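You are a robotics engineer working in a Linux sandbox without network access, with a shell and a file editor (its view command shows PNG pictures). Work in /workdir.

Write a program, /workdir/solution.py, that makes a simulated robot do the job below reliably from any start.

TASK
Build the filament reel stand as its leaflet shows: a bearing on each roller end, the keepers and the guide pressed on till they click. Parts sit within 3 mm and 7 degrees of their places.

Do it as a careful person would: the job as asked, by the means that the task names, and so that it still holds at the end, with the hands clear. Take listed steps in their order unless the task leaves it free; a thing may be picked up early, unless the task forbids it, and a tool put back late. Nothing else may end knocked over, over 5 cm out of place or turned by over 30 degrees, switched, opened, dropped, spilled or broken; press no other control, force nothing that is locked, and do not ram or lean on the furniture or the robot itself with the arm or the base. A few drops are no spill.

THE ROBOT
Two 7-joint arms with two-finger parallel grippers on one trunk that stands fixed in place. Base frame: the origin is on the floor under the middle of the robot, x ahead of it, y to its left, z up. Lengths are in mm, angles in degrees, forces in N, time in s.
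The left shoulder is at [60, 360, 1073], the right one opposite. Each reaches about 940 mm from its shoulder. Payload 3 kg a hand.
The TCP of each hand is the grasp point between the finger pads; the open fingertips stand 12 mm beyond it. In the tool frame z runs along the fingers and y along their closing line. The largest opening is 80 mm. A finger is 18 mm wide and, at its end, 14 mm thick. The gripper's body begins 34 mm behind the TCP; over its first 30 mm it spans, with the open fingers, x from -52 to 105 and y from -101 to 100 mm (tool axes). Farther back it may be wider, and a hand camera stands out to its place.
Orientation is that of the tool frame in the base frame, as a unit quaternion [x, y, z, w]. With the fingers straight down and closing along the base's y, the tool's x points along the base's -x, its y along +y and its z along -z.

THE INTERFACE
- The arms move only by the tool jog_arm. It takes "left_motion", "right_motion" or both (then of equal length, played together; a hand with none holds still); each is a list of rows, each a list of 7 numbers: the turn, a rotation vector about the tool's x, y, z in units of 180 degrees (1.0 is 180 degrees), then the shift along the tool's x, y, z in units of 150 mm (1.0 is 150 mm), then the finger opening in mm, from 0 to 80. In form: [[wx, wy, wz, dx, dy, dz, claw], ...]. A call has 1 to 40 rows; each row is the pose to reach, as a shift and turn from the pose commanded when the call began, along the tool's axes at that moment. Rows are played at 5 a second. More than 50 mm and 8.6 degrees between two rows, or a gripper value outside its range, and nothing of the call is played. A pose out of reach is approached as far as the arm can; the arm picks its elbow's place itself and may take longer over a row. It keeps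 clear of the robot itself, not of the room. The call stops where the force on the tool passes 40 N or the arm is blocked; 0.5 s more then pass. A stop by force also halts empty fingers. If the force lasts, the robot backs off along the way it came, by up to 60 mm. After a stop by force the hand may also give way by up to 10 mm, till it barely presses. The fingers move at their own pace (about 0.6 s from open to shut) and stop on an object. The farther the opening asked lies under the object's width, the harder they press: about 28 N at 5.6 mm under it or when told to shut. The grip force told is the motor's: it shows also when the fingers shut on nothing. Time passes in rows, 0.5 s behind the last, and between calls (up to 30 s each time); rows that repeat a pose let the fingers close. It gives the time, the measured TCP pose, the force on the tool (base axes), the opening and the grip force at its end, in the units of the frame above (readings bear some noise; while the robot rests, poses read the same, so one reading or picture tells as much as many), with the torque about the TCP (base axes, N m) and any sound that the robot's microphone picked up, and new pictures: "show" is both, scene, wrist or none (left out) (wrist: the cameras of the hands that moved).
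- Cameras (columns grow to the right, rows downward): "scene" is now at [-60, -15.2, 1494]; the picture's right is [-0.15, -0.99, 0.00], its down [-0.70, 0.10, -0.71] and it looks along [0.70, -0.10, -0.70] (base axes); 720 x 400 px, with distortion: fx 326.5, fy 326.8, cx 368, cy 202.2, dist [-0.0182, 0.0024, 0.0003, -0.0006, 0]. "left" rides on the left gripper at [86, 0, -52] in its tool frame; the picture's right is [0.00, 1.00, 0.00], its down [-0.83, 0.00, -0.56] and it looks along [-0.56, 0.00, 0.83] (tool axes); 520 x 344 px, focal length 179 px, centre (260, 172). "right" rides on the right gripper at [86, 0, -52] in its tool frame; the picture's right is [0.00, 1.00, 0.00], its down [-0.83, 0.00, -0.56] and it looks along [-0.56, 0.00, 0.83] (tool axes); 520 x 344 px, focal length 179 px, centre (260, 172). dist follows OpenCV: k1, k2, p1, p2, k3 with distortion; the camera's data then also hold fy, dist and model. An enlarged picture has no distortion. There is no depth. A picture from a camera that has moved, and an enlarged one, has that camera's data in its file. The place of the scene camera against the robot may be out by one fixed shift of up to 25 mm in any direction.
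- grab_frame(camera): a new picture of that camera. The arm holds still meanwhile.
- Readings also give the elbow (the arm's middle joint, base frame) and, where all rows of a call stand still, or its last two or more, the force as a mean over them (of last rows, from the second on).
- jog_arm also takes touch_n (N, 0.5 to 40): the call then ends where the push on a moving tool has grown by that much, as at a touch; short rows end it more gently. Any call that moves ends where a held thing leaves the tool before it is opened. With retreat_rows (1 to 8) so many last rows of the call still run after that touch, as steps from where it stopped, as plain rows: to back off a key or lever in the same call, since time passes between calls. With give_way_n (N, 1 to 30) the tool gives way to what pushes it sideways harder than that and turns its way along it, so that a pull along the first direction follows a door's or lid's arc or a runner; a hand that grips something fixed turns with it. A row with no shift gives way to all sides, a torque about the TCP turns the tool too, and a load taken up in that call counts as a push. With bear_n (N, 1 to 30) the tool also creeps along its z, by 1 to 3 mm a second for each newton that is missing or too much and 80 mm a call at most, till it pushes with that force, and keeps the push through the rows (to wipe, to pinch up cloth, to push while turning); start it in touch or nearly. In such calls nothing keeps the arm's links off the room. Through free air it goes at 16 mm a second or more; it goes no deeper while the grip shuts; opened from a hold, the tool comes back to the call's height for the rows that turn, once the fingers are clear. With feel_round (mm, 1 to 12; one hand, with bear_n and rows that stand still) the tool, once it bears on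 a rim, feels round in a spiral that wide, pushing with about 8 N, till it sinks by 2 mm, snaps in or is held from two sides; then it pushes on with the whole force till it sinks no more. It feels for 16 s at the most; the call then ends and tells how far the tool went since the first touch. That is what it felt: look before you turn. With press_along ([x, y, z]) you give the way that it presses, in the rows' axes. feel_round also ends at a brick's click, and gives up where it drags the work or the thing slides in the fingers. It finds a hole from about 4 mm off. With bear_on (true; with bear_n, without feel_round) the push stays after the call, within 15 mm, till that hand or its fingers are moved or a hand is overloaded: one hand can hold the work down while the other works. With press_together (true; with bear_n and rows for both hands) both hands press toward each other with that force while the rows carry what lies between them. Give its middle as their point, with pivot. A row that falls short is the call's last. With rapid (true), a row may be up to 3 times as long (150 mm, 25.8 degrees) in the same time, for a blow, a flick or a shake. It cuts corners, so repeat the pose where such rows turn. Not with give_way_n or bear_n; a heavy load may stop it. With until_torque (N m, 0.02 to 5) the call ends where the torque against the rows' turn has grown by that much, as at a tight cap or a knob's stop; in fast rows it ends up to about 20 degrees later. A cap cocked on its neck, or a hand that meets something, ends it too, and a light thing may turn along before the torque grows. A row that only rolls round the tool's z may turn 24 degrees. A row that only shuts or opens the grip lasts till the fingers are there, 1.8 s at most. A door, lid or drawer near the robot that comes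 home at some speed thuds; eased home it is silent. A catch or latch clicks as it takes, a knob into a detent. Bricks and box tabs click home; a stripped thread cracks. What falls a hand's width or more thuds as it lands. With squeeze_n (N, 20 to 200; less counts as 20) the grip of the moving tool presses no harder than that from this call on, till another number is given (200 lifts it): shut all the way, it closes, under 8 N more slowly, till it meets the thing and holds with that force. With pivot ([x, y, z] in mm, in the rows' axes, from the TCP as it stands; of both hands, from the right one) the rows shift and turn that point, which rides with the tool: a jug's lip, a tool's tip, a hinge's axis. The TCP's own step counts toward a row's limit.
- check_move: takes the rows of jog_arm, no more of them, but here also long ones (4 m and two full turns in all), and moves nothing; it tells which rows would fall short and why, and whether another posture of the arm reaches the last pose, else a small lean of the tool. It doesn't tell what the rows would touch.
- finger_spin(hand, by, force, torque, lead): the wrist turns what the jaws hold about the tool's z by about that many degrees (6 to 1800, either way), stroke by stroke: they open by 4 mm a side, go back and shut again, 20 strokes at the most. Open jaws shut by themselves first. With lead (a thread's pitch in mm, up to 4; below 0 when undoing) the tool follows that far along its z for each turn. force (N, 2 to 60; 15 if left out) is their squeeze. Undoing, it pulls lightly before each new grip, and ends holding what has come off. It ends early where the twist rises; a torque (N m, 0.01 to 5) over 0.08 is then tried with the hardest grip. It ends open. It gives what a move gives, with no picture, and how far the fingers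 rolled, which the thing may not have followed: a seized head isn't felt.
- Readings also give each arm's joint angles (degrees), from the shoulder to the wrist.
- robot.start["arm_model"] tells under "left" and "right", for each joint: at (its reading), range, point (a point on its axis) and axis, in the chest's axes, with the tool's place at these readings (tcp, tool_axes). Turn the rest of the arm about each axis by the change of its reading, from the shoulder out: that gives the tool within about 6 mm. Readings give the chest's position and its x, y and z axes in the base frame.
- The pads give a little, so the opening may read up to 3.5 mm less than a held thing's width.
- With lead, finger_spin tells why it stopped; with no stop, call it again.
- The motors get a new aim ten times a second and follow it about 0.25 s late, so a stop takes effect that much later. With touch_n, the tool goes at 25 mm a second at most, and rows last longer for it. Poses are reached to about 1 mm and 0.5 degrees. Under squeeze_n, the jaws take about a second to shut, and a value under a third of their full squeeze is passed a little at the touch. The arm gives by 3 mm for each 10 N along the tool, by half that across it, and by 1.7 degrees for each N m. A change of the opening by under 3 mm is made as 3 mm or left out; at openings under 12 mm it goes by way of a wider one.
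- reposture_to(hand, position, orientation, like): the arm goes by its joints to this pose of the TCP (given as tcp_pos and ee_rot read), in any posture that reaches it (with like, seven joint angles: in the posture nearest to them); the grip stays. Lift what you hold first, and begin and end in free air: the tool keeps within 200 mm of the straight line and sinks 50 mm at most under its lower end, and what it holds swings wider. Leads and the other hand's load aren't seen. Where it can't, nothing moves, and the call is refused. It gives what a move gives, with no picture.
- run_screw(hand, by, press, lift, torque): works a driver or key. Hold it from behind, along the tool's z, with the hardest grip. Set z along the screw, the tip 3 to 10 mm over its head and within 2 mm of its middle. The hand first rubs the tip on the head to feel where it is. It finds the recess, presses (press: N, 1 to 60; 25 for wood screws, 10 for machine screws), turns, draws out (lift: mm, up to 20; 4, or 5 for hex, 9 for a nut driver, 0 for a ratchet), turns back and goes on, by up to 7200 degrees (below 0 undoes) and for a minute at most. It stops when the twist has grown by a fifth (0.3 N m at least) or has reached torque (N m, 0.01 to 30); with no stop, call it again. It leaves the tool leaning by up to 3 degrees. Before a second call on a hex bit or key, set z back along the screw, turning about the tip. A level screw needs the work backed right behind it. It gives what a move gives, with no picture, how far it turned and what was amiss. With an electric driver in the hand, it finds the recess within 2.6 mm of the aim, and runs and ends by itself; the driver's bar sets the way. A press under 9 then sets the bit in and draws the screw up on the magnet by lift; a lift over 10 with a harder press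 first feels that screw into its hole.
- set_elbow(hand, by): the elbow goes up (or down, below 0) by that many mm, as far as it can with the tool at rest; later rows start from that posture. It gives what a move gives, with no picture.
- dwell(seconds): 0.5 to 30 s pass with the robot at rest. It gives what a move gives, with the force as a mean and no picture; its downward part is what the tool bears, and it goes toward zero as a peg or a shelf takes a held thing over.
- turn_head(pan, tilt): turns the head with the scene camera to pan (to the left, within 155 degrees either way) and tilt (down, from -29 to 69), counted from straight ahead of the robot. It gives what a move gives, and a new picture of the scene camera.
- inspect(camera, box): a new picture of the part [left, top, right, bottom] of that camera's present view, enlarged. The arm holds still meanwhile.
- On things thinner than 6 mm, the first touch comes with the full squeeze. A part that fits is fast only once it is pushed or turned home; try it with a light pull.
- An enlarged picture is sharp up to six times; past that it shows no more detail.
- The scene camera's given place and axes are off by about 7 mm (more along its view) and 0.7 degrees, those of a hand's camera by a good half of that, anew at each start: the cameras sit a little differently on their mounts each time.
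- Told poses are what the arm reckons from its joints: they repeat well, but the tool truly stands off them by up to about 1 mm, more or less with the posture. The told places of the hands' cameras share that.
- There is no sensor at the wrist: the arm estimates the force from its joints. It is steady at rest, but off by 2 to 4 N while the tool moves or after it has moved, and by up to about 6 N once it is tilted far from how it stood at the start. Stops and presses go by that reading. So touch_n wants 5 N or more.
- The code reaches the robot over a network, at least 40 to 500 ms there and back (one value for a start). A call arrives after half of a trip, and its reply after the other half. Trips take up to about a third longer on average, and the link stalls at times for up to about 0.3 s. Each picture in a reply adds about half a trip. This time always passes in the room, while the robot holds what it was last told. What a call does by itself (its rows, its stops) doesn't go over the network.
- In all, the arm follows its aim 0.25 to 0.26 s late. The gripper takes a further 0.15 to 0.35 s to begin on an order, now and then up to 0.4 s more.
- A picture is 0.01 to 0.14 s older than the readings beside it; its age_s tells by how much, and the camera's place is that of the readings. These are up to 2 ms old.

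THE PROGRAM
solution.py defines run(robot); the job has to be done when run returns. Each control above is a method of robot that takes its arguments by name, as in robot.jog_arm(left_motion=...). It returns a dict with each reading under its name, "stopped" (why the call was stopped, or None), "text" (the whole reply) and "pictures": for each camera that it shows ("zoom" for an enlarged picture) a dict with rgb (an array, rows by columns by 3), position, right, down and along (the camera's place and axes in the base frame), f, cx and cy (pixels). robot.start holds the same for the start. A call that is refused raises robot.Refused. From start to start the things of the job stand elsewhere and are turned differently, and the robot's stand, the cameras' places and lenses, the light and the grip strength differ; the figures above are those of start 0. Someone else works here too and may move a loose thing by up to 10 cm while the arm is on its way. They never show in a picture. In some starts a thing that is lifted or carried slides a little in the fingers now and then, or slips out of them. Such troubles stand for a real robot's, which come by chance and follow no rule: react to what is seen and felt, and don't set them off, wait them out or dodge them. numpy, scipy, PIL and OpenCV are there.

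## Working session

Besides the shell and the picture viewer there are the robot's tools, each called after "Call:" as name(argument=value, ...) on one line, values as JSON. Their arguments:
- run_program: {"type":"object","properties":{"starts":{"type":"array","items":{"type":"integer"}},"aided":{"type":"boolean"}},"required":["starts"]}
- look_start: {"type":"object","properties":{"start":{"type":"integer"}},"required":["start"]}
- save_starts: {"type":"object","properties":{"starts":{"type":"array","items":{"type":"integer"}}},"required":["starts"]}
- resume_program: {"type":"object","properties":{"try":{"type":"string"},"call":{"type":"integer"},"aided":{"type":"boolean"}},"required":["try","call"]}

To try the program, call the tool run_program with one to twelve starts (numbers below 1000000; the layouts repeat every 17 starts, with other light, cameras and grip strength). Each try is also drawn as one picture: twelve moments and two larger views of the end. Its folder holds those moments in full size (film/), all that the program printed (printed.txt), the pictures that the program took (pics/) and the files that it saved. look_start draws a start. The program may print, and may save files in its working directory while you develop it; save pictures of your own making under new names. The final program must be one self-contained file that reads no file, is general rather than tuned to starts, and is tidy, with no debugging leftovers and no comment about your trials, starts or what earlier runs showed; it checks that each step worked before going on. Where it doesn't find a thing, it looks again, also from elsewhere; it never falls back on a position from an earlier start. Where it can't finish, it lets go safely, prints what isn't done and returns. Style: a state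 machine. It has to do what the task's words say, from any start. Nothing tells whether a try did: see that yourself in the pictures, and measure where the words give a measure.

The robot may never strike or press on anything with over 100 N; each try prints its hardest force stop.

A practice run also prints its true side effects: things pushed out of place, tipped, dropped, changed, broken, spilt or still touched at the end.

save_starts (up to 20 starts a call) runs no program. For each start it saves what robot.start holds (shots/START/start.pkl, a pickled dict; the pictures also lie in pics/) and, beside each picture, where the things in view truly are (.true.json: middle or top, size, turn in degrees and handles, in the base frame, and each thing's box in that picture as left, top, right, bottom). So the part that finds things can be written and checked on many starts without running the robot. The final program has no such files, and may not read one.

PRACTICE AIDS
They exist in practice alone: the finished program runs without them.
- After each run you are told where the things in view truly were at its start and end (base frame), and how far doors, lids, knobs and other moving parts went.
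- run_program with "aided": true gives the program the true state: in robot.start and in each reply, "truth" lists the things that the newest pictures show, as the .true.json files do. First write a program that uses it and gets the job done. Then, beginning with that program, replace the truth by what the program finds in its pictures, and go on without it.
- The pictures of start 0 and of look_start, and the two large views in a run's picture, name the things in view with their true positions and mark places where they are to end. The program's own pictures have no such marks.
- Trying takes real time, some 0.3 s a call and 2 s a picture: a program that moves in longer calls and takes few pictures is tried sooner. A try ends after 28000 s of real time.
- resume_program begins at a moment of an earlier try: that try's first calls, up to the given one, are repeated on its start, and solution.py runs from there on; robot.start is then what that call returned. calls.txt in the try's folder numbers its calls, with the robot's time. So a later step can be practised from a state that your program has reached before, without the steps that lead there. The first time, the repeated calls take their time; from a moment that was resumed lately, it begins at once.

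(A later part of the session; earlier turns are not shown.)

```bash
cd /workdir; cat src/i_plan.py
```

```text
# ---------------------------------------------------------------- planning grasps and paths

SPARE_OPENING = 11
BASE_RIM = BASE.shape.cloud[BASE.shape.cloud[:, 2] < 3][::2]
DETOURS = [(0, 0), (35, 0), (50, 0.3), (90, 0.6), (130, 0.9)]


def box_gaps(points, boxes):
    """The distance from each point to each (low, high) box."""
    outside = np.abs(points[:, None] - np.mean(boxes, 1)) - np.ptp(boxes, axis=1) / 2
    return length(np.maximum(outside, 0))


@functools.cache
def spares_palm(kind, grasp):
    return box_gaps(apply(inverse(grasp.pose), kind.shape.cloud), PALM).min() > 1


class Obstacles:
    """Some things and the fixed surroundings. Gaps to them are told less a safety margin."""

    def __init__(self, room, things, with_leaflet=True):
        self.room, self.wall = room, room.right - 22
        self.points = np.vstack([room.leaflet] * with_leaflet + [thing.cloud for thing in things])
        self.tree = cKDTree(self.points, balanced_tree=False)
        self.plan_view = cKDTree(self.points[:, :2], balanced_tree=False)

    def gap(self, points, radius=0.0):
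        nearest = self.tree.query(points, distance_upper_bound=radius + 40)[0].min()
        return min(nearest, points[:, 1].min() - self.wall, points[:, 2].min() - TABLE) - radius

    def clearance(self, points, margin):
        """The room round these points, seen from above; none within a margin of the table's rim."""
        if not self.room.on_table(points, margin).all():
            return -1.0
        return min(40.0, self.plan_view.query(points[:, :2], distance_upper_bound=40)[0].min())

    def hand_gap(self, tool, opening):
        boxes = np.vstack([finger_boxes(opening), PALM])
        margins = np.r_[[1.0] * 6, [3.5] * len(PALM)]
        middles, halves = boxes.mean(1), np.ptp(boxes, axis=1) / 2
        lowest = (apply(tool, middles) - halves @ np.abs(tool[:3, :3]).T).min(0)
        gap = min(lowest[1] - self.wall - 5, 4 * (lowest[2] - TABLE - 0.8), 30)
        if gap < 0:
            return gap
        local = apply(inverse(tool), self.points)
        local = local[(np.abs(local - (26, 0, -74)) < (110, 133, 116)).all(1)]
        return (box_gaps(local, boxes) - margins).min(initial=gap)

    def arm_gap(self, chain, joints):
        tool, points, axes = chain.forward(joints)
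        balls = [points[i] + side * axes[i] for i in (3, 5) for side in (-65, 0, 65)]
        balls += [(points[3] + points[5]) / 2, apply(tool, (0, 0, -205))]
        return self.gap(np.array(balls), 68)


@dataclass
class Reach:
    """A way to have the tool on a part: grip is its pose there, taken from this twin's grasp."""
    twin: np.ndarray
    grip: np.ndarray
    joints: np.ndarray
    cost: float


@dataclass
class Plan:
    """A part goes to its seat or to a spot on the table, or it is slid along a path."""
    hand: Hand
    thing: Thing
    grasp: Grasp
    pick: Reach
    place: Reach = None
    seat: np.ndarray = None
    spot: np.ndarray = None
    path: list = None

    @property
    def tool(self):
        return self.thing.pose @ self.pick.grip

    @property
    def cost(self):
        cost = self.grasp.cost + self.pick.cost
        if self.place:
            cost += self.place.cost + np.abs(self.place.joints - self.pick.joints)[:6].max() / 120
        return cost


def posture_for(hand, tool, obstacles):
    """The easiest joints for a pose of the tool, and their cost."""
    best = None, np.inf
    for swivel in (0, -25, 25, -50, 50):
        if abs(swivel) / 50 >= best[1]:
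            break
        joints = hand.chain.solve(tool, swivel)
        slack = hand.chain.slack(joints)
        if slack > 5 and (gap := obstacles.arm_gap(hand.chain, joints)) > 0:
            cost = abs(swivel) / 50 + max(0, 16 - slack) / 4 + max(0, 25 - gap) / 10
            best = min(best, (joints, cost), key=lambda option: option[1])
    return best


def points_down(tool, grasp):
    return tool[2, 2] < -0.3 and abs(tool[2, 1]) < (0.1 if grasp.by_corner else 0.52)


def best_reach(hand, obstacles, kind, pose, grasp, tips=(), offsets=((0, 0, 0),)):
    """The easiest way to a part at this pose that is free at all the offsets, or None."""
    options, best = [], None
    for twin, (tipped, tip) in itertools.product(kind.twins, enumerate([turn(), *tips])):
        tool = pose @ twin @ tip @ grasp.pose
        if points_down(tool, grasp):
            cost = 7 * abs(tool[2, 1]) + angle_between(tool[:3, 2], -UP) / 30 + 0.7 * bool(tipped)
            options.append((cost, twin, tool))
    for cost, twin, tool in sorted(options, key=lambda option: option[0]):
        if best and cost > best.cost - 0.2:
            break
        gap = min(obstacles.hand_gap(shift(*offset) @ tool, grasp.width + SPARE_OPENING)
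                  for offset in offsets)
        cost += max(0, 5 - gap) / 3
        if gap > 0 and not (best and cost > best.cost):
            joints, strain = posture_for(hand, tool, obstacles)
            if cost + strain < (best.cost if best else np.inf):
                best = Reach(twin, inverse(pose) @ tool, joints, cost + strain)
    return best


def picks(room, hands, things, seating=True):
    """All ways to pick up one of these things, the easiest first."""
    plans = []
    for thing in things:
        obstacles, kind = Obstacles(room, room.others(thing)), thing.kind
        grasps = [grasp for grasp in kind.grasps if spares_palm(kind, grasp)
                  and (grasp.seats or not seating)
                  and (abs(thing.pose[2, 2]) > 0.985 or not grasp.by_corner)]
        for hand, grasp in itertools.product(hands, grasps):
            pick = best_reach(hand, obstacles, kind, thing.pose, grasp, grasp.tips, (0 * UP, 20 * UP))
            if pick:
                pick.cost += room.failures[grasp] + room.failures[hand, kind]
                plans.append(Plan(hand, thing, grasp, pick))
    return sorted(plans, key=lambda plan: plan.cost)


def as_held(hand):
    """The pick that the hand has already made."""
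    grasp = replace(hand.load.grasp, pose=inverse(hand.load.hold))
    return Plan(hand, hand.load.thing, grasp, Reach(turn(), grasp.pose, hand.joints, 0.0))


def run_up(kind, seat):
    """The offsets from a seat at which the hand has to be free: bearings come from the side."""
    return [out * seat[:3, 2] for out in ((9, 18, 27) if kind is BEARING else (0,))]


def plan_seating(room, options, seats):
    """The easiest way from one of these picks straight to a seat; of cheeks, the awkward one's."""
    best = {}
    for thing in dict.fromkeys(plan.thing for plan in options):
        obstacles = Obstacles(room, room.others(thing))
        for plan, seat in itertools.product([p for p in options if p.thing is thing], seats):
            if thing in best and plan.cost > best[thing].cost:
                break
            pose = room.base.pose @ seat
            place = best_reach(plan.hand, obstacles, thing.kind, pose, plan.grasp,
                               offsets=run_up(thing.kind, pose))
            whole = replace(plan, place=place, seat=seat)
            if place and whole.cost <= best.get(thing, whole).cost:
                best[thing] = whole
    choose = max if options and options[0].thing.kind is CHEEK else min
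    return choose(best.values(), key=lambda plan: plan.cost, default=None)


def free_spots(obstacles, kind, stance):
    """Poses in which a part can stand on the table, each with its cost, the best first."""
    rated, places = [], level(np.mgrid[550:830:20, -420:280:25].reshape(2, -1).T, 0)
    for yaw in [0] if kind.is_round and stance[2, 2] > 0.99 else range(0, 360, 30):
        pose = kind.lying(turn(z=yaw) @ stance @ shift(*-kind.shape.middle))
        outline = apply(pose, kind.shape.cloud)
        outline = outline[np.unique(outline[:, :2] // 10, axis=0, return_index=True)[1]]
        clearances = np.array([obstacles.clearance(outline + place, 25) for place in places])
        costs = length((places - WORKPLACE) * (1, 0.5, 0)) / 60 + (40 - clearances) / 7
        costs[clearances < 9] = np.inf
        while costs.min() < np.inf:
            best = places[costs.argmin()]
            rated.append((costs.min(), shift(*best) @ pose))
            costs[length(places - best) < 45] = np.inf
    return sorted(rated, key=lambda pair: pair[0])


def set_downs(room, options, stance):
    """Ways to stand the part of these picks on a free spot in this stance."""
    kind, obstacles = options[0].thing.kind, Obstacles(room, room.others(options[0].thing))
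    options = [plan for plan in options if any(
        points_down(stance @ twin @ plan.grasp.pose, plan.grasp) for twin in kind.twins)]
    options.sort(key=lambda plan: plan.cost + 6 * (stance @ plan.grasp.pose)[2, 2])
    spots = free_spots(obstacles, kind, stance) if options else []
    for plan, (cost, spot) in itertools.product(options[:10], spots[:60]):
        if place := best_reach(plan.hand, obstacles, kind, spot, plan.grasp):
            yield replace(plan, place=replace(place, cost=place.cost + cost), spot=spot)


def imagined(room, thing, pose):
    """A copy of the room with the thing at this pose, and the thing's copy."""
    room, moved = copy.copy(room), Thing(thing.kind, pose)
    room.things = room.others(thing) + [moved]
    return room, moved


def plan_set_down(room, hands, options, must_serve=False):
    """A way to bring a picked part to a free spot: in its usual stance, on end, or as it lies.

    The best spots are those that serve: from them the part can go straight to a seat.
    The next best are those where it can at least be taken with a grasp that seats it.
    """
    def rating(plan):
        then, moved = imagined(room, plan.thing, plan.spot)
        repicks = picks(then, hands, [moved])
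        onward = plan_seating(then, repicks, room.free_seats(moved.kind))
        return not onward, not repicks, plan.cost + (onward or next(iter(repicks), plan)).cost

    for thing in dict.fromkeys(plan.thing for plan in options):
        own, stances = [plan for plan in options if plan.thing is thing], thing.kind.stances
        for group in (stances[:1], stances[1:], [turn(*turn_of(thing.pose))]):
            plans = [plan for stance in group
                     for plan in itertools.islice(set_downs(room, own, stance), 30)]
            plans.sort(key=lambda plan: plan.cost)
            plan = min(plans[:30 if thing.kind.is_round else 16], key=rating, default=None)
            if plan and not (must_serve and rating(plan)[0]):
                return plan
    return None


def can_follow(plan, tools, obstacles):
    """Whether the arm can take the tool through these poses from its pick."""
    joints, chain, opening = plan.pick.joints, plan.hand.chain, plan.grasp.width + SPARE_OPENING
    for tool in tools:
        joints = chain.follow(tool, joints)
        if (chain.slack(joints) < 5 or obstacles.hand_gap(tool, opening) < 1
                or obstacles.arm_gap(chain, joints) < 2):
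            return False
    return True


def plan_rake(room, hands, thing):
    """A way to slide a part to where it can be picked up, with the fingertips on its top."""
    obstacles, cloud, shape = Obstacles(room, room.others(thing)), thing.cloud, thing.kind.shape
    least, pulls, plans = min(3.0, obstacles.tree.query(cloud)[0].min()) - 0.5, [], []
    for angle in range(0, 360, 15):
        for distance in range(20, 200, 10):
            pull = apply(turn(z=angle), (distance, 0, 0))
            if obstacles.tree.query(cloud[::2] + pull)[0].min() < least:
                break
            stretch = min(length((thing.middle + pull - hand.chain.shoulder)[:2]) for hand in hands)
            if (clearance := obstacles.clearance(cloud[::3] + pull, 10)) > 0:
                pulls.append((max(0, stretch - 750) / 4 - min(clearance, 24) + distance / 10, pull))
    for along in (0, -0.2, 0.2, -0.45, 0.45):
        point = apply(thing.pose, shape.middle + (along * thing.kind.size[0], 0, 0))
        top = shift(*point[:2], cloud[length((cloud - point)[:, :2]) < 12, 2].max())
        for hand, grasp in itertools.product(hands, TOP.grasps):
            if pick := best_reach(hand, obstacles, TOP, top, grasp):
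                pick.grip, pick.cost = inverse(thing.pose) @ top @ pick.grip, pick.cost + 3 * abs(along)
                plans.append(Plan(hand, thing, grasp, pick))
    plans.sort(key=lambda plan: plan.cost)
    for _, pull in sorted(pulls, key=lambda pair: pair[0])[:50]:
        path = line(thing.pose, shift(*pull) @ thing.pose, 15)
        then, moved = imagined(room, thing, path[-1])
        plan = next((p for p in plans if can_follow(p, path @ p.pick.grip, obstacles)), None)
        if plan and (least < 2 or picks(then, hands, [moved], seating=False)):
            return replace(plan, path=path)
    return None


def sliding_paths(start, end):
    """Level paths in short steps: straight there, shifting first, and turning first."""
    step = step_between(start, end)
    for corners in ([], [nudged(start, step * (1, 1, 1, 0, 0, 0))],
                    [nudged(start, step * (0, 0, 0, 1, 1, 1))]):
        stops = [start, *corners, end]
        yield [pose for a, b in zip(stops, stops[1:]) for pose in line(a, b, 8, 4)]


def plan_drag(room, hands, merit, enough):
    """A way to slide the stand to the nearest pose of enough merit, or else of the most."""
    start = room.base.pose
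    around = Obstacles(room, [thing for thing in room.things if thing.seat is None])

    def clearance(pose):
        return around.clearance(apply(pose, BASE_RIM), -10)

    goals = [shift(x, y, start[2, 3]) @ turn(z=yaw) for x in range(588, 790, 22)
             for y in range(-330, 140, 18) for yaw in range(0, 360, 15)]
    goals.sort(key=lambda goal: np.dot(apart(start, goal), (0.01, 0.006)) + 2 * abs(goal[1, 0])
               + length(place_of(goal) - WORKPLACE) / 100)
    topmost = next(parts for kind in (KEEPER, CHEEK, BASE)
                   if (parts := [part for part in room.stand if part.kind is kind]))
    handles = [plan for plan in picks(room, hands, topmost) if abs(plan.tool[2, 1]) < 0.1][:30]
    least, best, most = min(7, clearance(start) - 1), None, merit(start)
    for goal in goals:
        if most < enough and clearance(goal) > 12 and (count := merit(goal)) > most:
            paths = [path for path in sliding_paths(start, goal)
                     if min(map(clearance, path)) > least]
            for path, plan in itertools.product(paths, handles):
                if can_follow(plan, path[::-2][::-1] @ plan.thing.seat @ plan.pick.grip, around):
                    best, most = replace(plan, path=path), count
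                    break
    return best


def plan_drag_into_reach(room, hands, options, seats):
    """A way to slide the stand to where these picks reach as many of the seats as can be."""
    around = Obstacles(room, [thing for thing in room.things if thing.seat is None])
    start, own = room.base.pose, Obstacles(room, room.stand, with_leaflet=False)

    def ways_to(seat):
        for plan in options[:8]:
            offsets, opening = run_up(plan.thing.kind, seat), plan.grasp.width + SPARE_OPENING
            for tool in seat @ np.array(plan.thing.kind.twins) @ plan.grasp.pose:
                tools = [shift(*offset) @ tool for offset in offsets]
                if points_down(tool, plan.grasp) and own.hand_gap(start @ tools[0], opening) > 0:
                    yield plan.hand, [tool, *tools]

    def seats_in_reach(pose):
        return sum(any(all(around.hand_gap(pose @ tool, 40) > 4 for tool in tools)
                       and posture_for(hand, pose @ tools[0], around)[1] < 2
                       for hand, tools in ways) for ways in approaches)

    approaches = [list(ways_to(seat)) for seat in seats]
    return plan_drag(room, hands, seats_in_reach, sum(map(bool, approaches)))


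def plan_drag_away(room, hands, part):
    """A way to slide the stand away from a part that it hems in."""
    near = cKDTree(part.cloud)
    return plan_drag(room, hands, lambda pose: near.query(apply(pose, BASE_RIM))[0].min() // 35, 3)


def is_idle(plan):
    """Whether a set-down would leave the part much as it lies."""
    return cKDTree(plan.thing.cloud).query(Thing(plan.thing.kind, plan.spot).cloud)[0].max() < 12


def plans_for(room, hands, parts, seats):
    """Plans that get one of these parts on toward a seat, the most direct first; some are None."""
    options = picks(room, hands, parts)
    yield plan_seating(room, options, seats)
    any_options = picks(room, hands, parts, seating=False)
    if options and not parts[0].kind.is_round:
        yield plan_set_down(room, hands, any_options, must_serve=True)
    if options:
        yield plan_drag_into_reach(room, hands, options, seats)
    if (plan := plan_set_down(room, hands, any_options)) and not is_idle(plan):
        yield plan
    for part in parts:
        if not any(plan.thing is part for plan in any_options):
            yield plan_rake(room, hands, part)
        yield plan_drag_away(room, hands, part)


def plan_push(room, hands, bearing):
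    """A way to have the shut fingertips before a seated bearing's face, or None."""
    obstacles = Obstacles(room, room.things)
    plans = [Plan(hand, bearing, grasp, best_reach(hand, obstacles, FACE, bearing.pose, grasp,
                                                   offsets=run_up(BEARING, bearing.pose)[:2]))
             for hand, grasp in itertools.product(hands, FACE.grasps) if not hand.load]
    return min((plan for plan in plans if plan.pick), key=lambda plan: plan.cost, default=None)


def plan_look(room, hands, points, dice):
    """A hand, and two poses side by side from which its camera sees these points."""
    around, middle = Obstacles(room, room.things), points.mean(0)
    sample, covers = points[::len(points) // 30 + 1], room.covers([Thing(POST, shift(*middle))])
    options = []
    for yaw, lean in itertools.product(range(0, 360, 45), (0, 20, -20)):
        centre = shift(*middle) @ turn(z=yaw) @ DOWN @ turn(y=lean) @ shift(35, 0, -205)
        stations = [centre @ shift(y=y) for y in (-70, 70)]
        eyes = [place_of(station @ hands[0].mount) for station in stations]
        hidden = sum(Group(covers).hides(eye, sample).mean() for eye in eyes) if covers else 0
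        if all(around.hand_gap(tool, 80) > 12 for tool in (centre, *stations)):
            for hand in hands:
                strain = sum(posture_for(hand, station, around)[1] for station in stations)
                cost = strain + 8 * hidden + abs(lean) / 20 + apart(hand.aim, centre)[0] / 400
                options.append((cost + dice.random(), hand, stations))
    cost, hand, stations = min(options, key=lambda option: option[0], default=(np.inf, None, []))
    return hand, stations if cost < np.inf else []


def lifted(room, hand, tool):
    """The tool's pose, raised until the hand and its load are above everything else."""
    load = hand.load
    points = [box_corners(*box) for box in np.vstack([finger_boxes(hand.opening), PALM])]
    if load:
        points.append(apply(load.hold, load.thing.kind.shape.corners))
    tops = [thing.cloud[:, 2].max() + 15 for thing in room.others(load and load.thing)]
    rise = max([TABLE + 80, *tops]) - apply(tool, np.vstack(points))[:, 2].min()
    return shift(z=max(0, rise)) @ tool


def best_way(room, hand, ends, joints, detours):
    """The poses to swing between instead of these ends, and the posture to swing to."""
    load, chain = hand.load, hand.chain
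    obstacles = Obstacles(room, room.others(load and load.thing))

    def gap(joints):
        tool = chain.forward(joints)[0]
        gaps = [obstacles.hand_gap(tool, hand.opening), obstacles.arm_gap(chain, joints)]
        if load:
            gaps.append(obstacles.gap(apply(tool @ load.hold, load.thing.kind.shape.cloud[::3])))
        return min(gaps)

    ways = []
    for rise, inward in detours:
        vias = [shift(*inward * (WORKPLACE - (60, 0, 0) - place_of(end))[:2], rise) @ end
                for end in ends]
        first, last = chain.follow(vias[0], hand.joints), chain.follow(vias[1], joints)
        if first is not None and chain.slack(last) > 1:
            count = int(np.abs(last - first).max() / 5) + 5
            gaps = [gap(joints) for joints in np.linspace(first, last, count)]
            ways.append((min(gaps), vias, last))
            if min(gaps) > min(16, max(4, gaps[0] - 2), max(4, gaps[-1] - 2)):
                break
    least, vias, last = max(ways, key=lambda way: way[0], default=(0, None, None))
    if least <= 0:
        raise Setback(f"the {hand.side} arm has no free way")
    return vias, last


def travel(room, hand, target, joints=None):
    """Brings the tool to cruising height above the target, clear of everything on the way."""
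    if joints is None:
        joints = posture_for(hand, target, Obstacles(room, room.things))[0]
    if joints is None:
        raise Setback(f"the {hand.side} arm has no posture for its goal")
    for lowest in (0, 2, 4):
        ends = [lifted(room, hand, pose) for pose in (hand.aim, target)]
        vias, last = best_way(room, hand, ends, joints, DETOURS[lowest:])
        hand.through(ends[0], vias[0])
        if np.abs(last - hand.joints).max() < 1.5 or hand.swing(vias[1], last):
            return hand.through(ends[1])
    raise Setback(f"the {hand.side} arm finds no way to its goal")
```

```bash
cd /workdir; cat src/j_work.py src/f_hand.py
```

```text
# ---------------------------------------------------------------- handling the parts

FIRM_TOUCH = 11
LIGHT_TOUCH = 7
DITHERS = [(0, 0), (1, 0), (-1, 0), (0, 1), (0, -1), (2, 0), (-2, 0)]


def lower_onto(hand, tool):
    """Lowers the open fingers round a part."""
    if hand.aim[2, 3] > tool[2, 3] + 30:
        hand.through(shift(z=hand.aim[2, 3] - tool[2, 3]) @ tool, shift(z=26) @ tool)
    if hand.go(tool, 5, touch_n=FIRM_TOUCH):
        raise Setback("the fingers met something on their way down")


def feel_for(hand, tool):
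    """Lowers the shut fingers until they touch a part, about at this pose."""
    hand.opening = 0.0
    hand.through(shift(z=hand.aim[2, 3] - tool[2, 3]) @ tool, shift(z=18) @ tool, pace=15)
    if not (hand.go(shift(z=4) @ tool, 4, touch_n=FIRM_TOUCH)
            or hand.go(shift(z=-5) @ tool, 1.1, touch_n=LIGHT_TOUCH)):
        raise Setback("no part was felt")


def close_on(hand, thing, grasp, opening=0):
    def holds():
        least = 0.7 * grasp.width if grasp.on_edges else grasp.width
        return least - 2.3 < hand.width + 1 < grasp.width + 2.3 + 2 * grasp.on_edges

    hand.grip(opening, gently=thing.seat is not None)
    if not holds() or grasp.on_edges:
        hand.play([hand.aim] * 3)
    note("closed", hand.width)
    if not holds():
        raise Setback(f"the fingers did not close well on the {thing.kind.name}")
    hand.load = Load(thing, grasp, inverse(grasp.pose))


def take_part(plan):
    hand = plan.hand
    hand.grip(plan.grasp.width + SPARE_OPENING + 25 * abs(plan.tool[2, 1]) * bool(plan.grasp.tips))
    lower_onto(hand, plan.tool)
    close_on(hand, plan.thing, plan.grasp)


def take_bearing(room, plan):
    """Feels for the bearing's top, then pinches its upper rim with the corners of the pads."""
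    hand, thing = plan.hand, plan.thing
    feel_for(hand, shift(z=CORNER_BITE) @ plan.tool)
    level_felt = hand.pose[2, 3] - hand.offset[2] - CORNER_BITE
    note("felt", level_felt - plan.tool[2, 3])
    hand.back_off(7 * UP, 4)
    hand.grip(plan.grasp.width + SPARE_OPENING)
    if abs(level_felt + hand.offset[2] - plan.tool[2, 3]) > 3.5 or not locate(room, hand, thing):
        raise Setback("the bearing is not where it seemed to be")
    tool = plan.tool
    tool[2, 3] = level_felt + hand.offset[2]
    hand.go(tool, 3)
    for _ in range(3):
        excess = hand.pose[2, 3] - tool[2, 3]
        note("~excess", excess)
        if abs(excess) < 0.45:
            break
        hand.through(shift(z=3) @ hand.aim, shift(z=-excess / 2) @ hand.aim, pace=3)
    close_on(hand, thing, plan.grasp, plan.grasp.width - 5)
    hand.go(shift(z=12) @ hand.aim, 3)


def put_down(room, plan):
    """Lowers the load until it stands on its spot, and lets it go."""
    hand, thing = plan.hand, plan.thing

    def tool(up):
        return shift(z=up) @ plan.spot @ plan.place.twin @ inverse(hand.load.hold)

    hand.go(tool(45), 15)
    fit_load(room, hand, hand.look(thing.corners, margin=14))
    hand.go(tool(20), 10)
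    hand.go(tool(5), 4, touch_n=FIRM_TOUCH) or hand.go(tool(-6), 1.3, touch_n=LIGHT_TOUCH)
    note("stood", hand.pose[2, 3] - tool(0)[2, 3])
    let_go(hand, unit(UP - hand.aim[:3, 2]))


def let_go(hand, way_out=UP):
    hand.grip(min(80, hand.width + SPARE_OPENING), gently=True)
    hand.back_off(45 * way_out, 12)
    hand.grip(80)


def sight_seat(room, plan, far_view):
    """The pose that the held part is to get, as the parts that take it show it from close by."""
    hand, kind = plan.hand, plan.thing.kind
    goal = Thing(kind, room.base.pose @ plan.seat @ plan.place.twin)
    tool = goal.pose @ inverse(hand.load.hold)
    aside = unit(tool[:3, 1] * (1, 1, 0)) * np.sign(tool[:2, 1] @ (room.base.middle - goal.middle)[:2])
    hand.go(shift(*22 * aside * (kind not in (POST, GUIDE)) + (kind.entry + 13) * UP) @ tool, 20)
    view = hand.look(np.vstack([goal.corners, plan.thing.corners]), margin=22)
    check_load(room, hand, view)
    near = cKDTree(goal.cloud)
    takers = [part for part in room.stand if near.query(part.cloud)[0].min() < 4]
    base = fit_stand(room, [far_view, view], takers, 1.5, goal.middle)
    if base is None:
        base = fit_stand(room, [view], takers, 4, goal.middle)
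    if base is None:
        raise Setback(f"the seat of the {kind.name} is not seen")
    return base @ plan.seat


def press_home(hand, kind):
    """Presses the held part down; tells whether it clicked, if it is one that does."""
    for _ in range(2 if kind.clicks else kind.press > 0):
        if not hand.clicked:
            hand.press(kind.press)
            note("pressed", hand.pose[2, 3], hand.clicked)
    return hand.clicked or not kind.clicks


def seat_from_above(room, plan, far_view):
    """Lines the held part up by sight, lowers it into its seat and presses it home."""
    hand, kind = plan.hand, plan.thing.kind
    goal = sight_seat(room, plan, far_view)
    outward, hand.clicked = goal[:3, 1] * (kind is KEEPER), False
    for dither in DITHERS:
        tool = shift(*0.4 * outward) @ goal @ plan.place.twin @ inverse(hand.load.hold)
        tool = shift(*apply(turn(z=heading(tool[:3, 1]) - 90), (*dither, 0))) @ tool
        hand.through(shift(z=kind.entry + 11) @ tool, shift(z=kind.entry + 4) @ tool, pace=10)
        hand.go(shift(z=-2.5) @ tool, 2, touch_n=LIGHT_TOUCH)
        note("touch", hand.pose[2, 3] - tool[2, 3], hand.pose[2, 3])
        is_in = hand.pose[2, 3] - tool[2, 3] < (4 if kind.clicks else 3)
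        if is_in and press_home(hand, kind):
            return let_go(hand)
        hand.back_off((kind.entry + 4 if is_in else 5) * UP, 3)
        if is_in:
            break
    raise Setback(f"the {kind.name} does not go home")


def sight_pin(room, plan, goal):
    """The bearing's goal, moved across its axis to where the roller's pin is seen, and the view."""
    hand = plan.hand
    view = hand.look(np.vstack([apply(goal, BEARING.shape.corners), plan.thing.corners]))
    check_load(room, hand, view)
    fit = Fit([(view, PIN_TIP)], goal, flat_spread(1, 0.01), goal, [plan.thing.solid], 4000)
    note("pin", fit)
    return (fit.pose if fit.merit > 0.5 else None), view


def is_on_pin(room, plan, goal):
    """Whether the pin fills the held bearing's bore, so that no blue of the cheek shows in it."""
    pin, view = sight_pin(room, plan, goal)
    bore = apply(plan.thing.pose, circles([3, 3.3, 3.6], 3.4).tails)
    blue = view.read(view.painted("blue", room.wood), bore).mean()
    note("miss", blue, *([] if pin is None else [place_of(inverse(pin) @ plan.thing.pose), place_of(inverse(goal) @ plan.thing.pose)]))
    return pin is not None and blue < 0.08 and length((inverse(pin) @ plan.thing.pose)[:2, 3]) < 1.4


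def seat_bearing(room, plan):
    """Lines the bearing up with the roller's pin by sight, starts it on and pushes it flush."""
    hand = plan.hand

    def tool(out, up=0.5):
        return shift(z=up) @ goal @ shift(z=out) @ inverse(hold)

    for _ in range(4):
        goal, hold = room.base.pose @ plan.seat @ plan.place.twin, hand.load.hold
        for stops in ([(22, 30), (13, 16)], [(13,), (10.5,)]):
            hand.through(*[tool(*stop) for stop in stops], pace=12)
            pin, hold = sight_pin(room, plan, goal)[0], hand.load.hold
            goal = goal if pin is None else pin
        if pin is not None:
            hand.through(tool(12.5), tool(9), tool(2.2), pace=1.7)
            if is_on_pin(room, plan, goal):
                break
        hand.go(tool(13), 3)
        hand.go(lifted(room, hand, tool(22)))
        locate_stand(room, hand)
    else:
        raise Setback("the bearing does not go onto its pin")
    hand.go(tool(1.2), 1)
    hand.grip(29.5, gently=True)
    hand.go(tool(5), 1)
    push_flush(hand, goal, shift(z=CORNER_BITE) @ plan.grasp.pose)


def push_flush(hand, pose, grip):
    """Pushes the bearing at this pose into its pocket, and goes to where it can be seen."""
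    def tool(out, up=0.5):
        return shift(z=up) @ pose @ shift(z=out) @ grip

    if hand.go(tool(8), 5, touch_n=FIRM_TOUCH):
        raise Setback("the fingers met something beside the stand")
    hand.grip(0)
    hand.go(tool(-1.2), 1.6, touch_n=FIRM_TOUCH)
    hand.play(line(hand.aim, tool(3), 0.9) + line(tool(3), tool(9), 3))
    hand.opening = 60.0
    hand.go(tool(16, 35), 12)


def drag_stand(room, plan):
    """Slides the stand over the table by one of its parts."""
    hand, grip = plan.hand, plan.thing.seat @ plan.pick.grip
    take_part(plan)
    path = [levelled(pose, (hand.aim @ inverse(grip))[2, 3]) @ grip for pose in plan.path]
    try:
        hand.play(line(hand.aim, path[0], 8, 4) + path[1:], touch_n=20)
    finally:
        hand.load, plan.thing.lost = None, False
        room.move_stand(hand.pose @ inverse(grip))
    let_go(hand)


def rake_part(plan):
    """Bears lightly on a part with the shut fingertips, and slides it along."""
    hand = plan.hand
    feel_for(hand, plan.tool)
    grip = inverse(plan.thing.pose) @ hand.aim
    pull = place_of(plan.path[-1]) - place_of(plan.thing.pose)
    hand.play([hand.aim] * 3 + line(hand.aim, shift(*pull[:2]) @ hand.aim, 5), bear_n=8,
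              press_along=(-UP @ hand.aim[:3, :3]).tolist())
    hand.aim, plan.thing.pose = hand.pose, hand.pose @ inverse(grip)
    hand.back_off(40 * UP, 8)
    hand.grip(80)


# ---------------------------------------------------------------- one hand with its camera

class Setback(Exception):
    """Something did not go as planned."""


PALM = [((-22, -103, -55), (22, 103, -34)), ((-28, -103, -160), (28, 103, -55)),
        ((-45, -45, -160), (45, 45, -100)), ((-53, -20, -86), (-22, 20, -37)),
        ((28, -13, -92), (100, 13, -70)), ((79, -14, -75), (106, 14, -47))]
FINGER = [((-8.8, 0, -6), (8.8, 15, 12)), ((-10, 8, -16), (10, 22, -6)),
          ((-11, 13, -34), (11, 28, -16))]
FINGER_EDGES = np.array([
    [(7.52, 2, 10.5), (7.52, 11, 10.6)], [(8.69, 9.39, 8), (8.7, 9.37, -4.9)],
    [(8.6, 14.27, 8), (8.55, 14.38, -4.5)], [(8.71, 0.6, -5.52), (8.71, 7.5, -5.52)],
    [(-8.7, 1.5, -5.6), (-8.7, 7, -5.6)], [(8.65, 15.52, -5.61), (9.89, 23.65, -19.72)],
    [(-9.21, 8.22, -6.34), (-9.99, 13.32, -15.14)], [(8, 7.98, -5.94), (-8, 7.98, -5.94)],
    [(8.78, 8.3, -6.46), (9.98, 16.23, -20.32)]])


def both_fingers(pairs, opening):
    """Pairs of points on one finger, as they lie on both fingers at this opening."""
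    one = np.array(pairs, float) + (0, opening / 2, 0)
    return np.vstack([one, one * (1, -1, 1)])


def finger_boxes(opening):
    return np.sort(both_fingers(FINGER, opening), axis=1)


def camera_pose(picture):
    return pose_from([picture["right"], picture["down"], picture["along"]], picture["position"])


@dataclass
class Load:
    """A thing in the fingers; hold is its pose in the tool's frame."""
    thing: "Thing"
    grasp: Grasp
    hold: np.ndarray
    tries: int = 0


class Hand:
    """Moves one arm. aim is where the tool is sent, pose is where it is measured."""

    def __init__(self, robot, side):
        start = robot.start
        self.robot, self.side = robot, side
        self.chain = Chain(start["arm_model"][side],
                           pose_from(start["chest axes"], start["chest position"]))
        self.load = None
        self.clicked = self.calibrated = False
        self.offset, self.sightings = np.zeros(3), 0
        self.read(start)
        self.aim, self.opening = self.pose, min(self.width, 80.0)
        picture = start["pictures"][side]
        self.mount = self.told_mount = inverse(self.pose) @ camera_pose(picture)
        self.lens = View(picture, np.eye(4))

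    def read(self, reply):
        def own(name):
            return reply[f"{self.side}_{name}"]

        axes = Rotation.from_quat(own("ee_rot")).as_matrix().T
        self.measure(pose_from(axes, own("tcp_pos") + self.offset))
        self.joints, self.width = np.array(own("joint angles")), own("opening")
        self.stopped, self.told, self.sighted = reply.get("stopped"), reply.get("text", ""), False
        self.clicked |= any(text.startswith("heard") and ("snap" in text or "click" in text)
                            for text in self.told.splitlines())

    def measure(self, pose):
        self.pose = pose
        if self.load:
            self.load.thing.pose = pose @ self.load.hold

    def play(self, poses, openings=(), **options):
        """Goes through these poses; tells whether a touch ended the move."""
        openings = iter(openings)
        for first in range(0, len(poses), 40):
            batch = poses[first:first + 40]
            rows = [np.r_[turn_of(move) / 180, place_of(move) / 150, next(openings, self.opening)]
                    for move in inverse(self.aim) @ np.array(batch)]
            motion = {f"{self.side}_motion": np.array(rows).tolist()}
            self.read(self.robot.jog_arm(**motion, **options))
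            self.arrive(batch[-1], may_stop=bool(options))
            if self.stopped:
                return True
        return False

    def arrive(self, target, may_stop=False):
        fell_short = "out of reach" in self.told
        self.aim = self.pose if self.stopped or fell_short else target
        if self.load and self.width < self.opening + 1.5:
            self.load.thing.lost, name, self.load = True, self.load.thing.kind.name, None
            raise Setback(f"the {name} left the {self.side} hand")
        if self.stopped and not may_stop:
            raise Setback(self.stopped)
        if fell_short and max(apart(self.pose, target)) > 4:
            raise Setback(f"the {self.side} arm falls short of its goal")

    def go(self, target, pace=25.0, **options):
        return self.play(line(self.aim, target, pace), **options)

    def through(self, *stops, pace=25.0):
        self.play([pose for a, b in zip([self.aim, *stops], stops) if max(apart(a, b)) > 0.01
                   for pose in line(a, b, pace)])

    def back_off(self, offset, pace):
        """Leaves a contact. The arm first has to unbend, so it may take more than one move."""
        target = shift(*offset) @ self.aim
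        for _ in range(3):
            self.go(target, pace)
            self.aim, self.sightings = self.pose, 0
            if apart(self.pose, target)[0] < 3:
                break

    def press(self, force):
        self.aim = self.pose
        self.play([self.aim] * 6, bear_n=force, give_way_n=4,
                  press_along=(-UP @ self.pose[:3, :3]).tolist())
        self.aim = self.pose

    def grip(self, opening, gently=False):
        """Moves the fingers; gently, they go in small steps that jolt nothing."""
        if opening > self.width:
            self.load = None
        if opening != self.opening:
            count = max(1, int(abs(opening - self.opening) / 3) * gently)
            steps, self.opening = np.linspace(self.opening, opening, count + 1)[1:], float(opening)
            self.play([self.aim] * count, steps)

    def swing(self, target, joints, stride=65):
        """Goes by the joints, in stages, to this posture; tells whether the robot found a way."""
        count = int((np.abs(joints - self.joints) * ([1] * 6 + [0.75])).max() / stride) + 1
        stages = np.linspace(self.joints, joints, count + 1)[1:]
        for stage, pose in zip(stages, [self.chain.forward(j)[0] for j in stages[:-1]] + [target]):
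            try:
                self.read(self.robot.reposture_to(
                    hand=self.side, position=(place_of(pose) - self.offset).tolist(),
                    orientation=Rotation.from_matrix(pose[:3, :3]).as_quat().tolist(),
                    like=stage.tolist()))
            except self.robot.Refused:
                note("refused", place_of(self.pose), place_of(pose), self.joints, stage)
                return stride > 25 and self.swing(target, joints, 25)
            self.sightings = 0
            self.arrive(pose)
        return True

    def look(self, points, margin=6.0):
        """An enlarged view of these points, with a margin in pixels of the whole picture."""
        eye, whole = self.pose @ self.mount, self.lens.size
        pixels = np.clip(self.lens.pixels(apply(inverse(eye), points)), 0, whole)
        share = np.clip(((np.ptp(pixels, axis=0) + 2 * margin) / whole).max(), 1 / 6, 1)
        corner = (pixels.min(0) + pixels.max(0) - share * whole) / 2
        corner = np.clip(corner, 0, (1 - share) * whole)
        return self.picture(corner, corner + share * whole)

    def overview(self):
        return self.picture((0, 0), self.lens.size)

    def picture(self, corner, far_corner):
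        """Takes a view. Its camera's place tells the tool's pose better than the readings do."""
        box = np.r_[corner, far_corner].round().astype(int).tolist()
        picture = self.robot.inspect(camera=self.side, box=box)["pictures"]["zoom"]
        pose = camera_pose(picture) @ inverse(self.told_mount)
        if not self.sighted:
            self.sighted, self.sightings = True, min(self.sightings + 1, 5)
            self.offset = self.offset + (place_of(pose) - place_of(self.pose)) / self.sightings
            self.aim = shift(*(place_of(pose) - place_of(self.aim)) / self.sightings) @ self.aim
        self.measure(pose)
        boxes = [*finger_boxes(self.width + 1) + [(-0.7, 0, -0.7), (0.7, 0, 0)],
                 ((-24, -103, -50), (24, 103, -33))]
        gripper = Shape([face for low, high in boxes for face in block(*zip(low, high))])
        return View(picture, pose @ self.mount, [(gripper, pose)])

    def calibrate(self):
        """Finds where the camera really sits, from how it sees the open fingers."""
        self.grip(80)
        sights = []
        for edges in np.split(both_fingers(FINGER_EDGES, self.width), 2):
            view = self.look(apply(self.pose, edges[:5].reshape(-1, 3)), margin=22)
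            view.pose, view.eye, view.covers = self.mount, place_of(self.mount), []
            sights.append((view, Wires(edges)))
        fit = Fit(sights, np.eye(4), (4.5, 4.5, 4.5, 0.5, 0.5, 0.5), effort=30000)
        note("calibrate", fit)
        if fit.score > 0.65:
            self.mount, self.calibrated = inverse(fit.pose) @ self.mount, True
```

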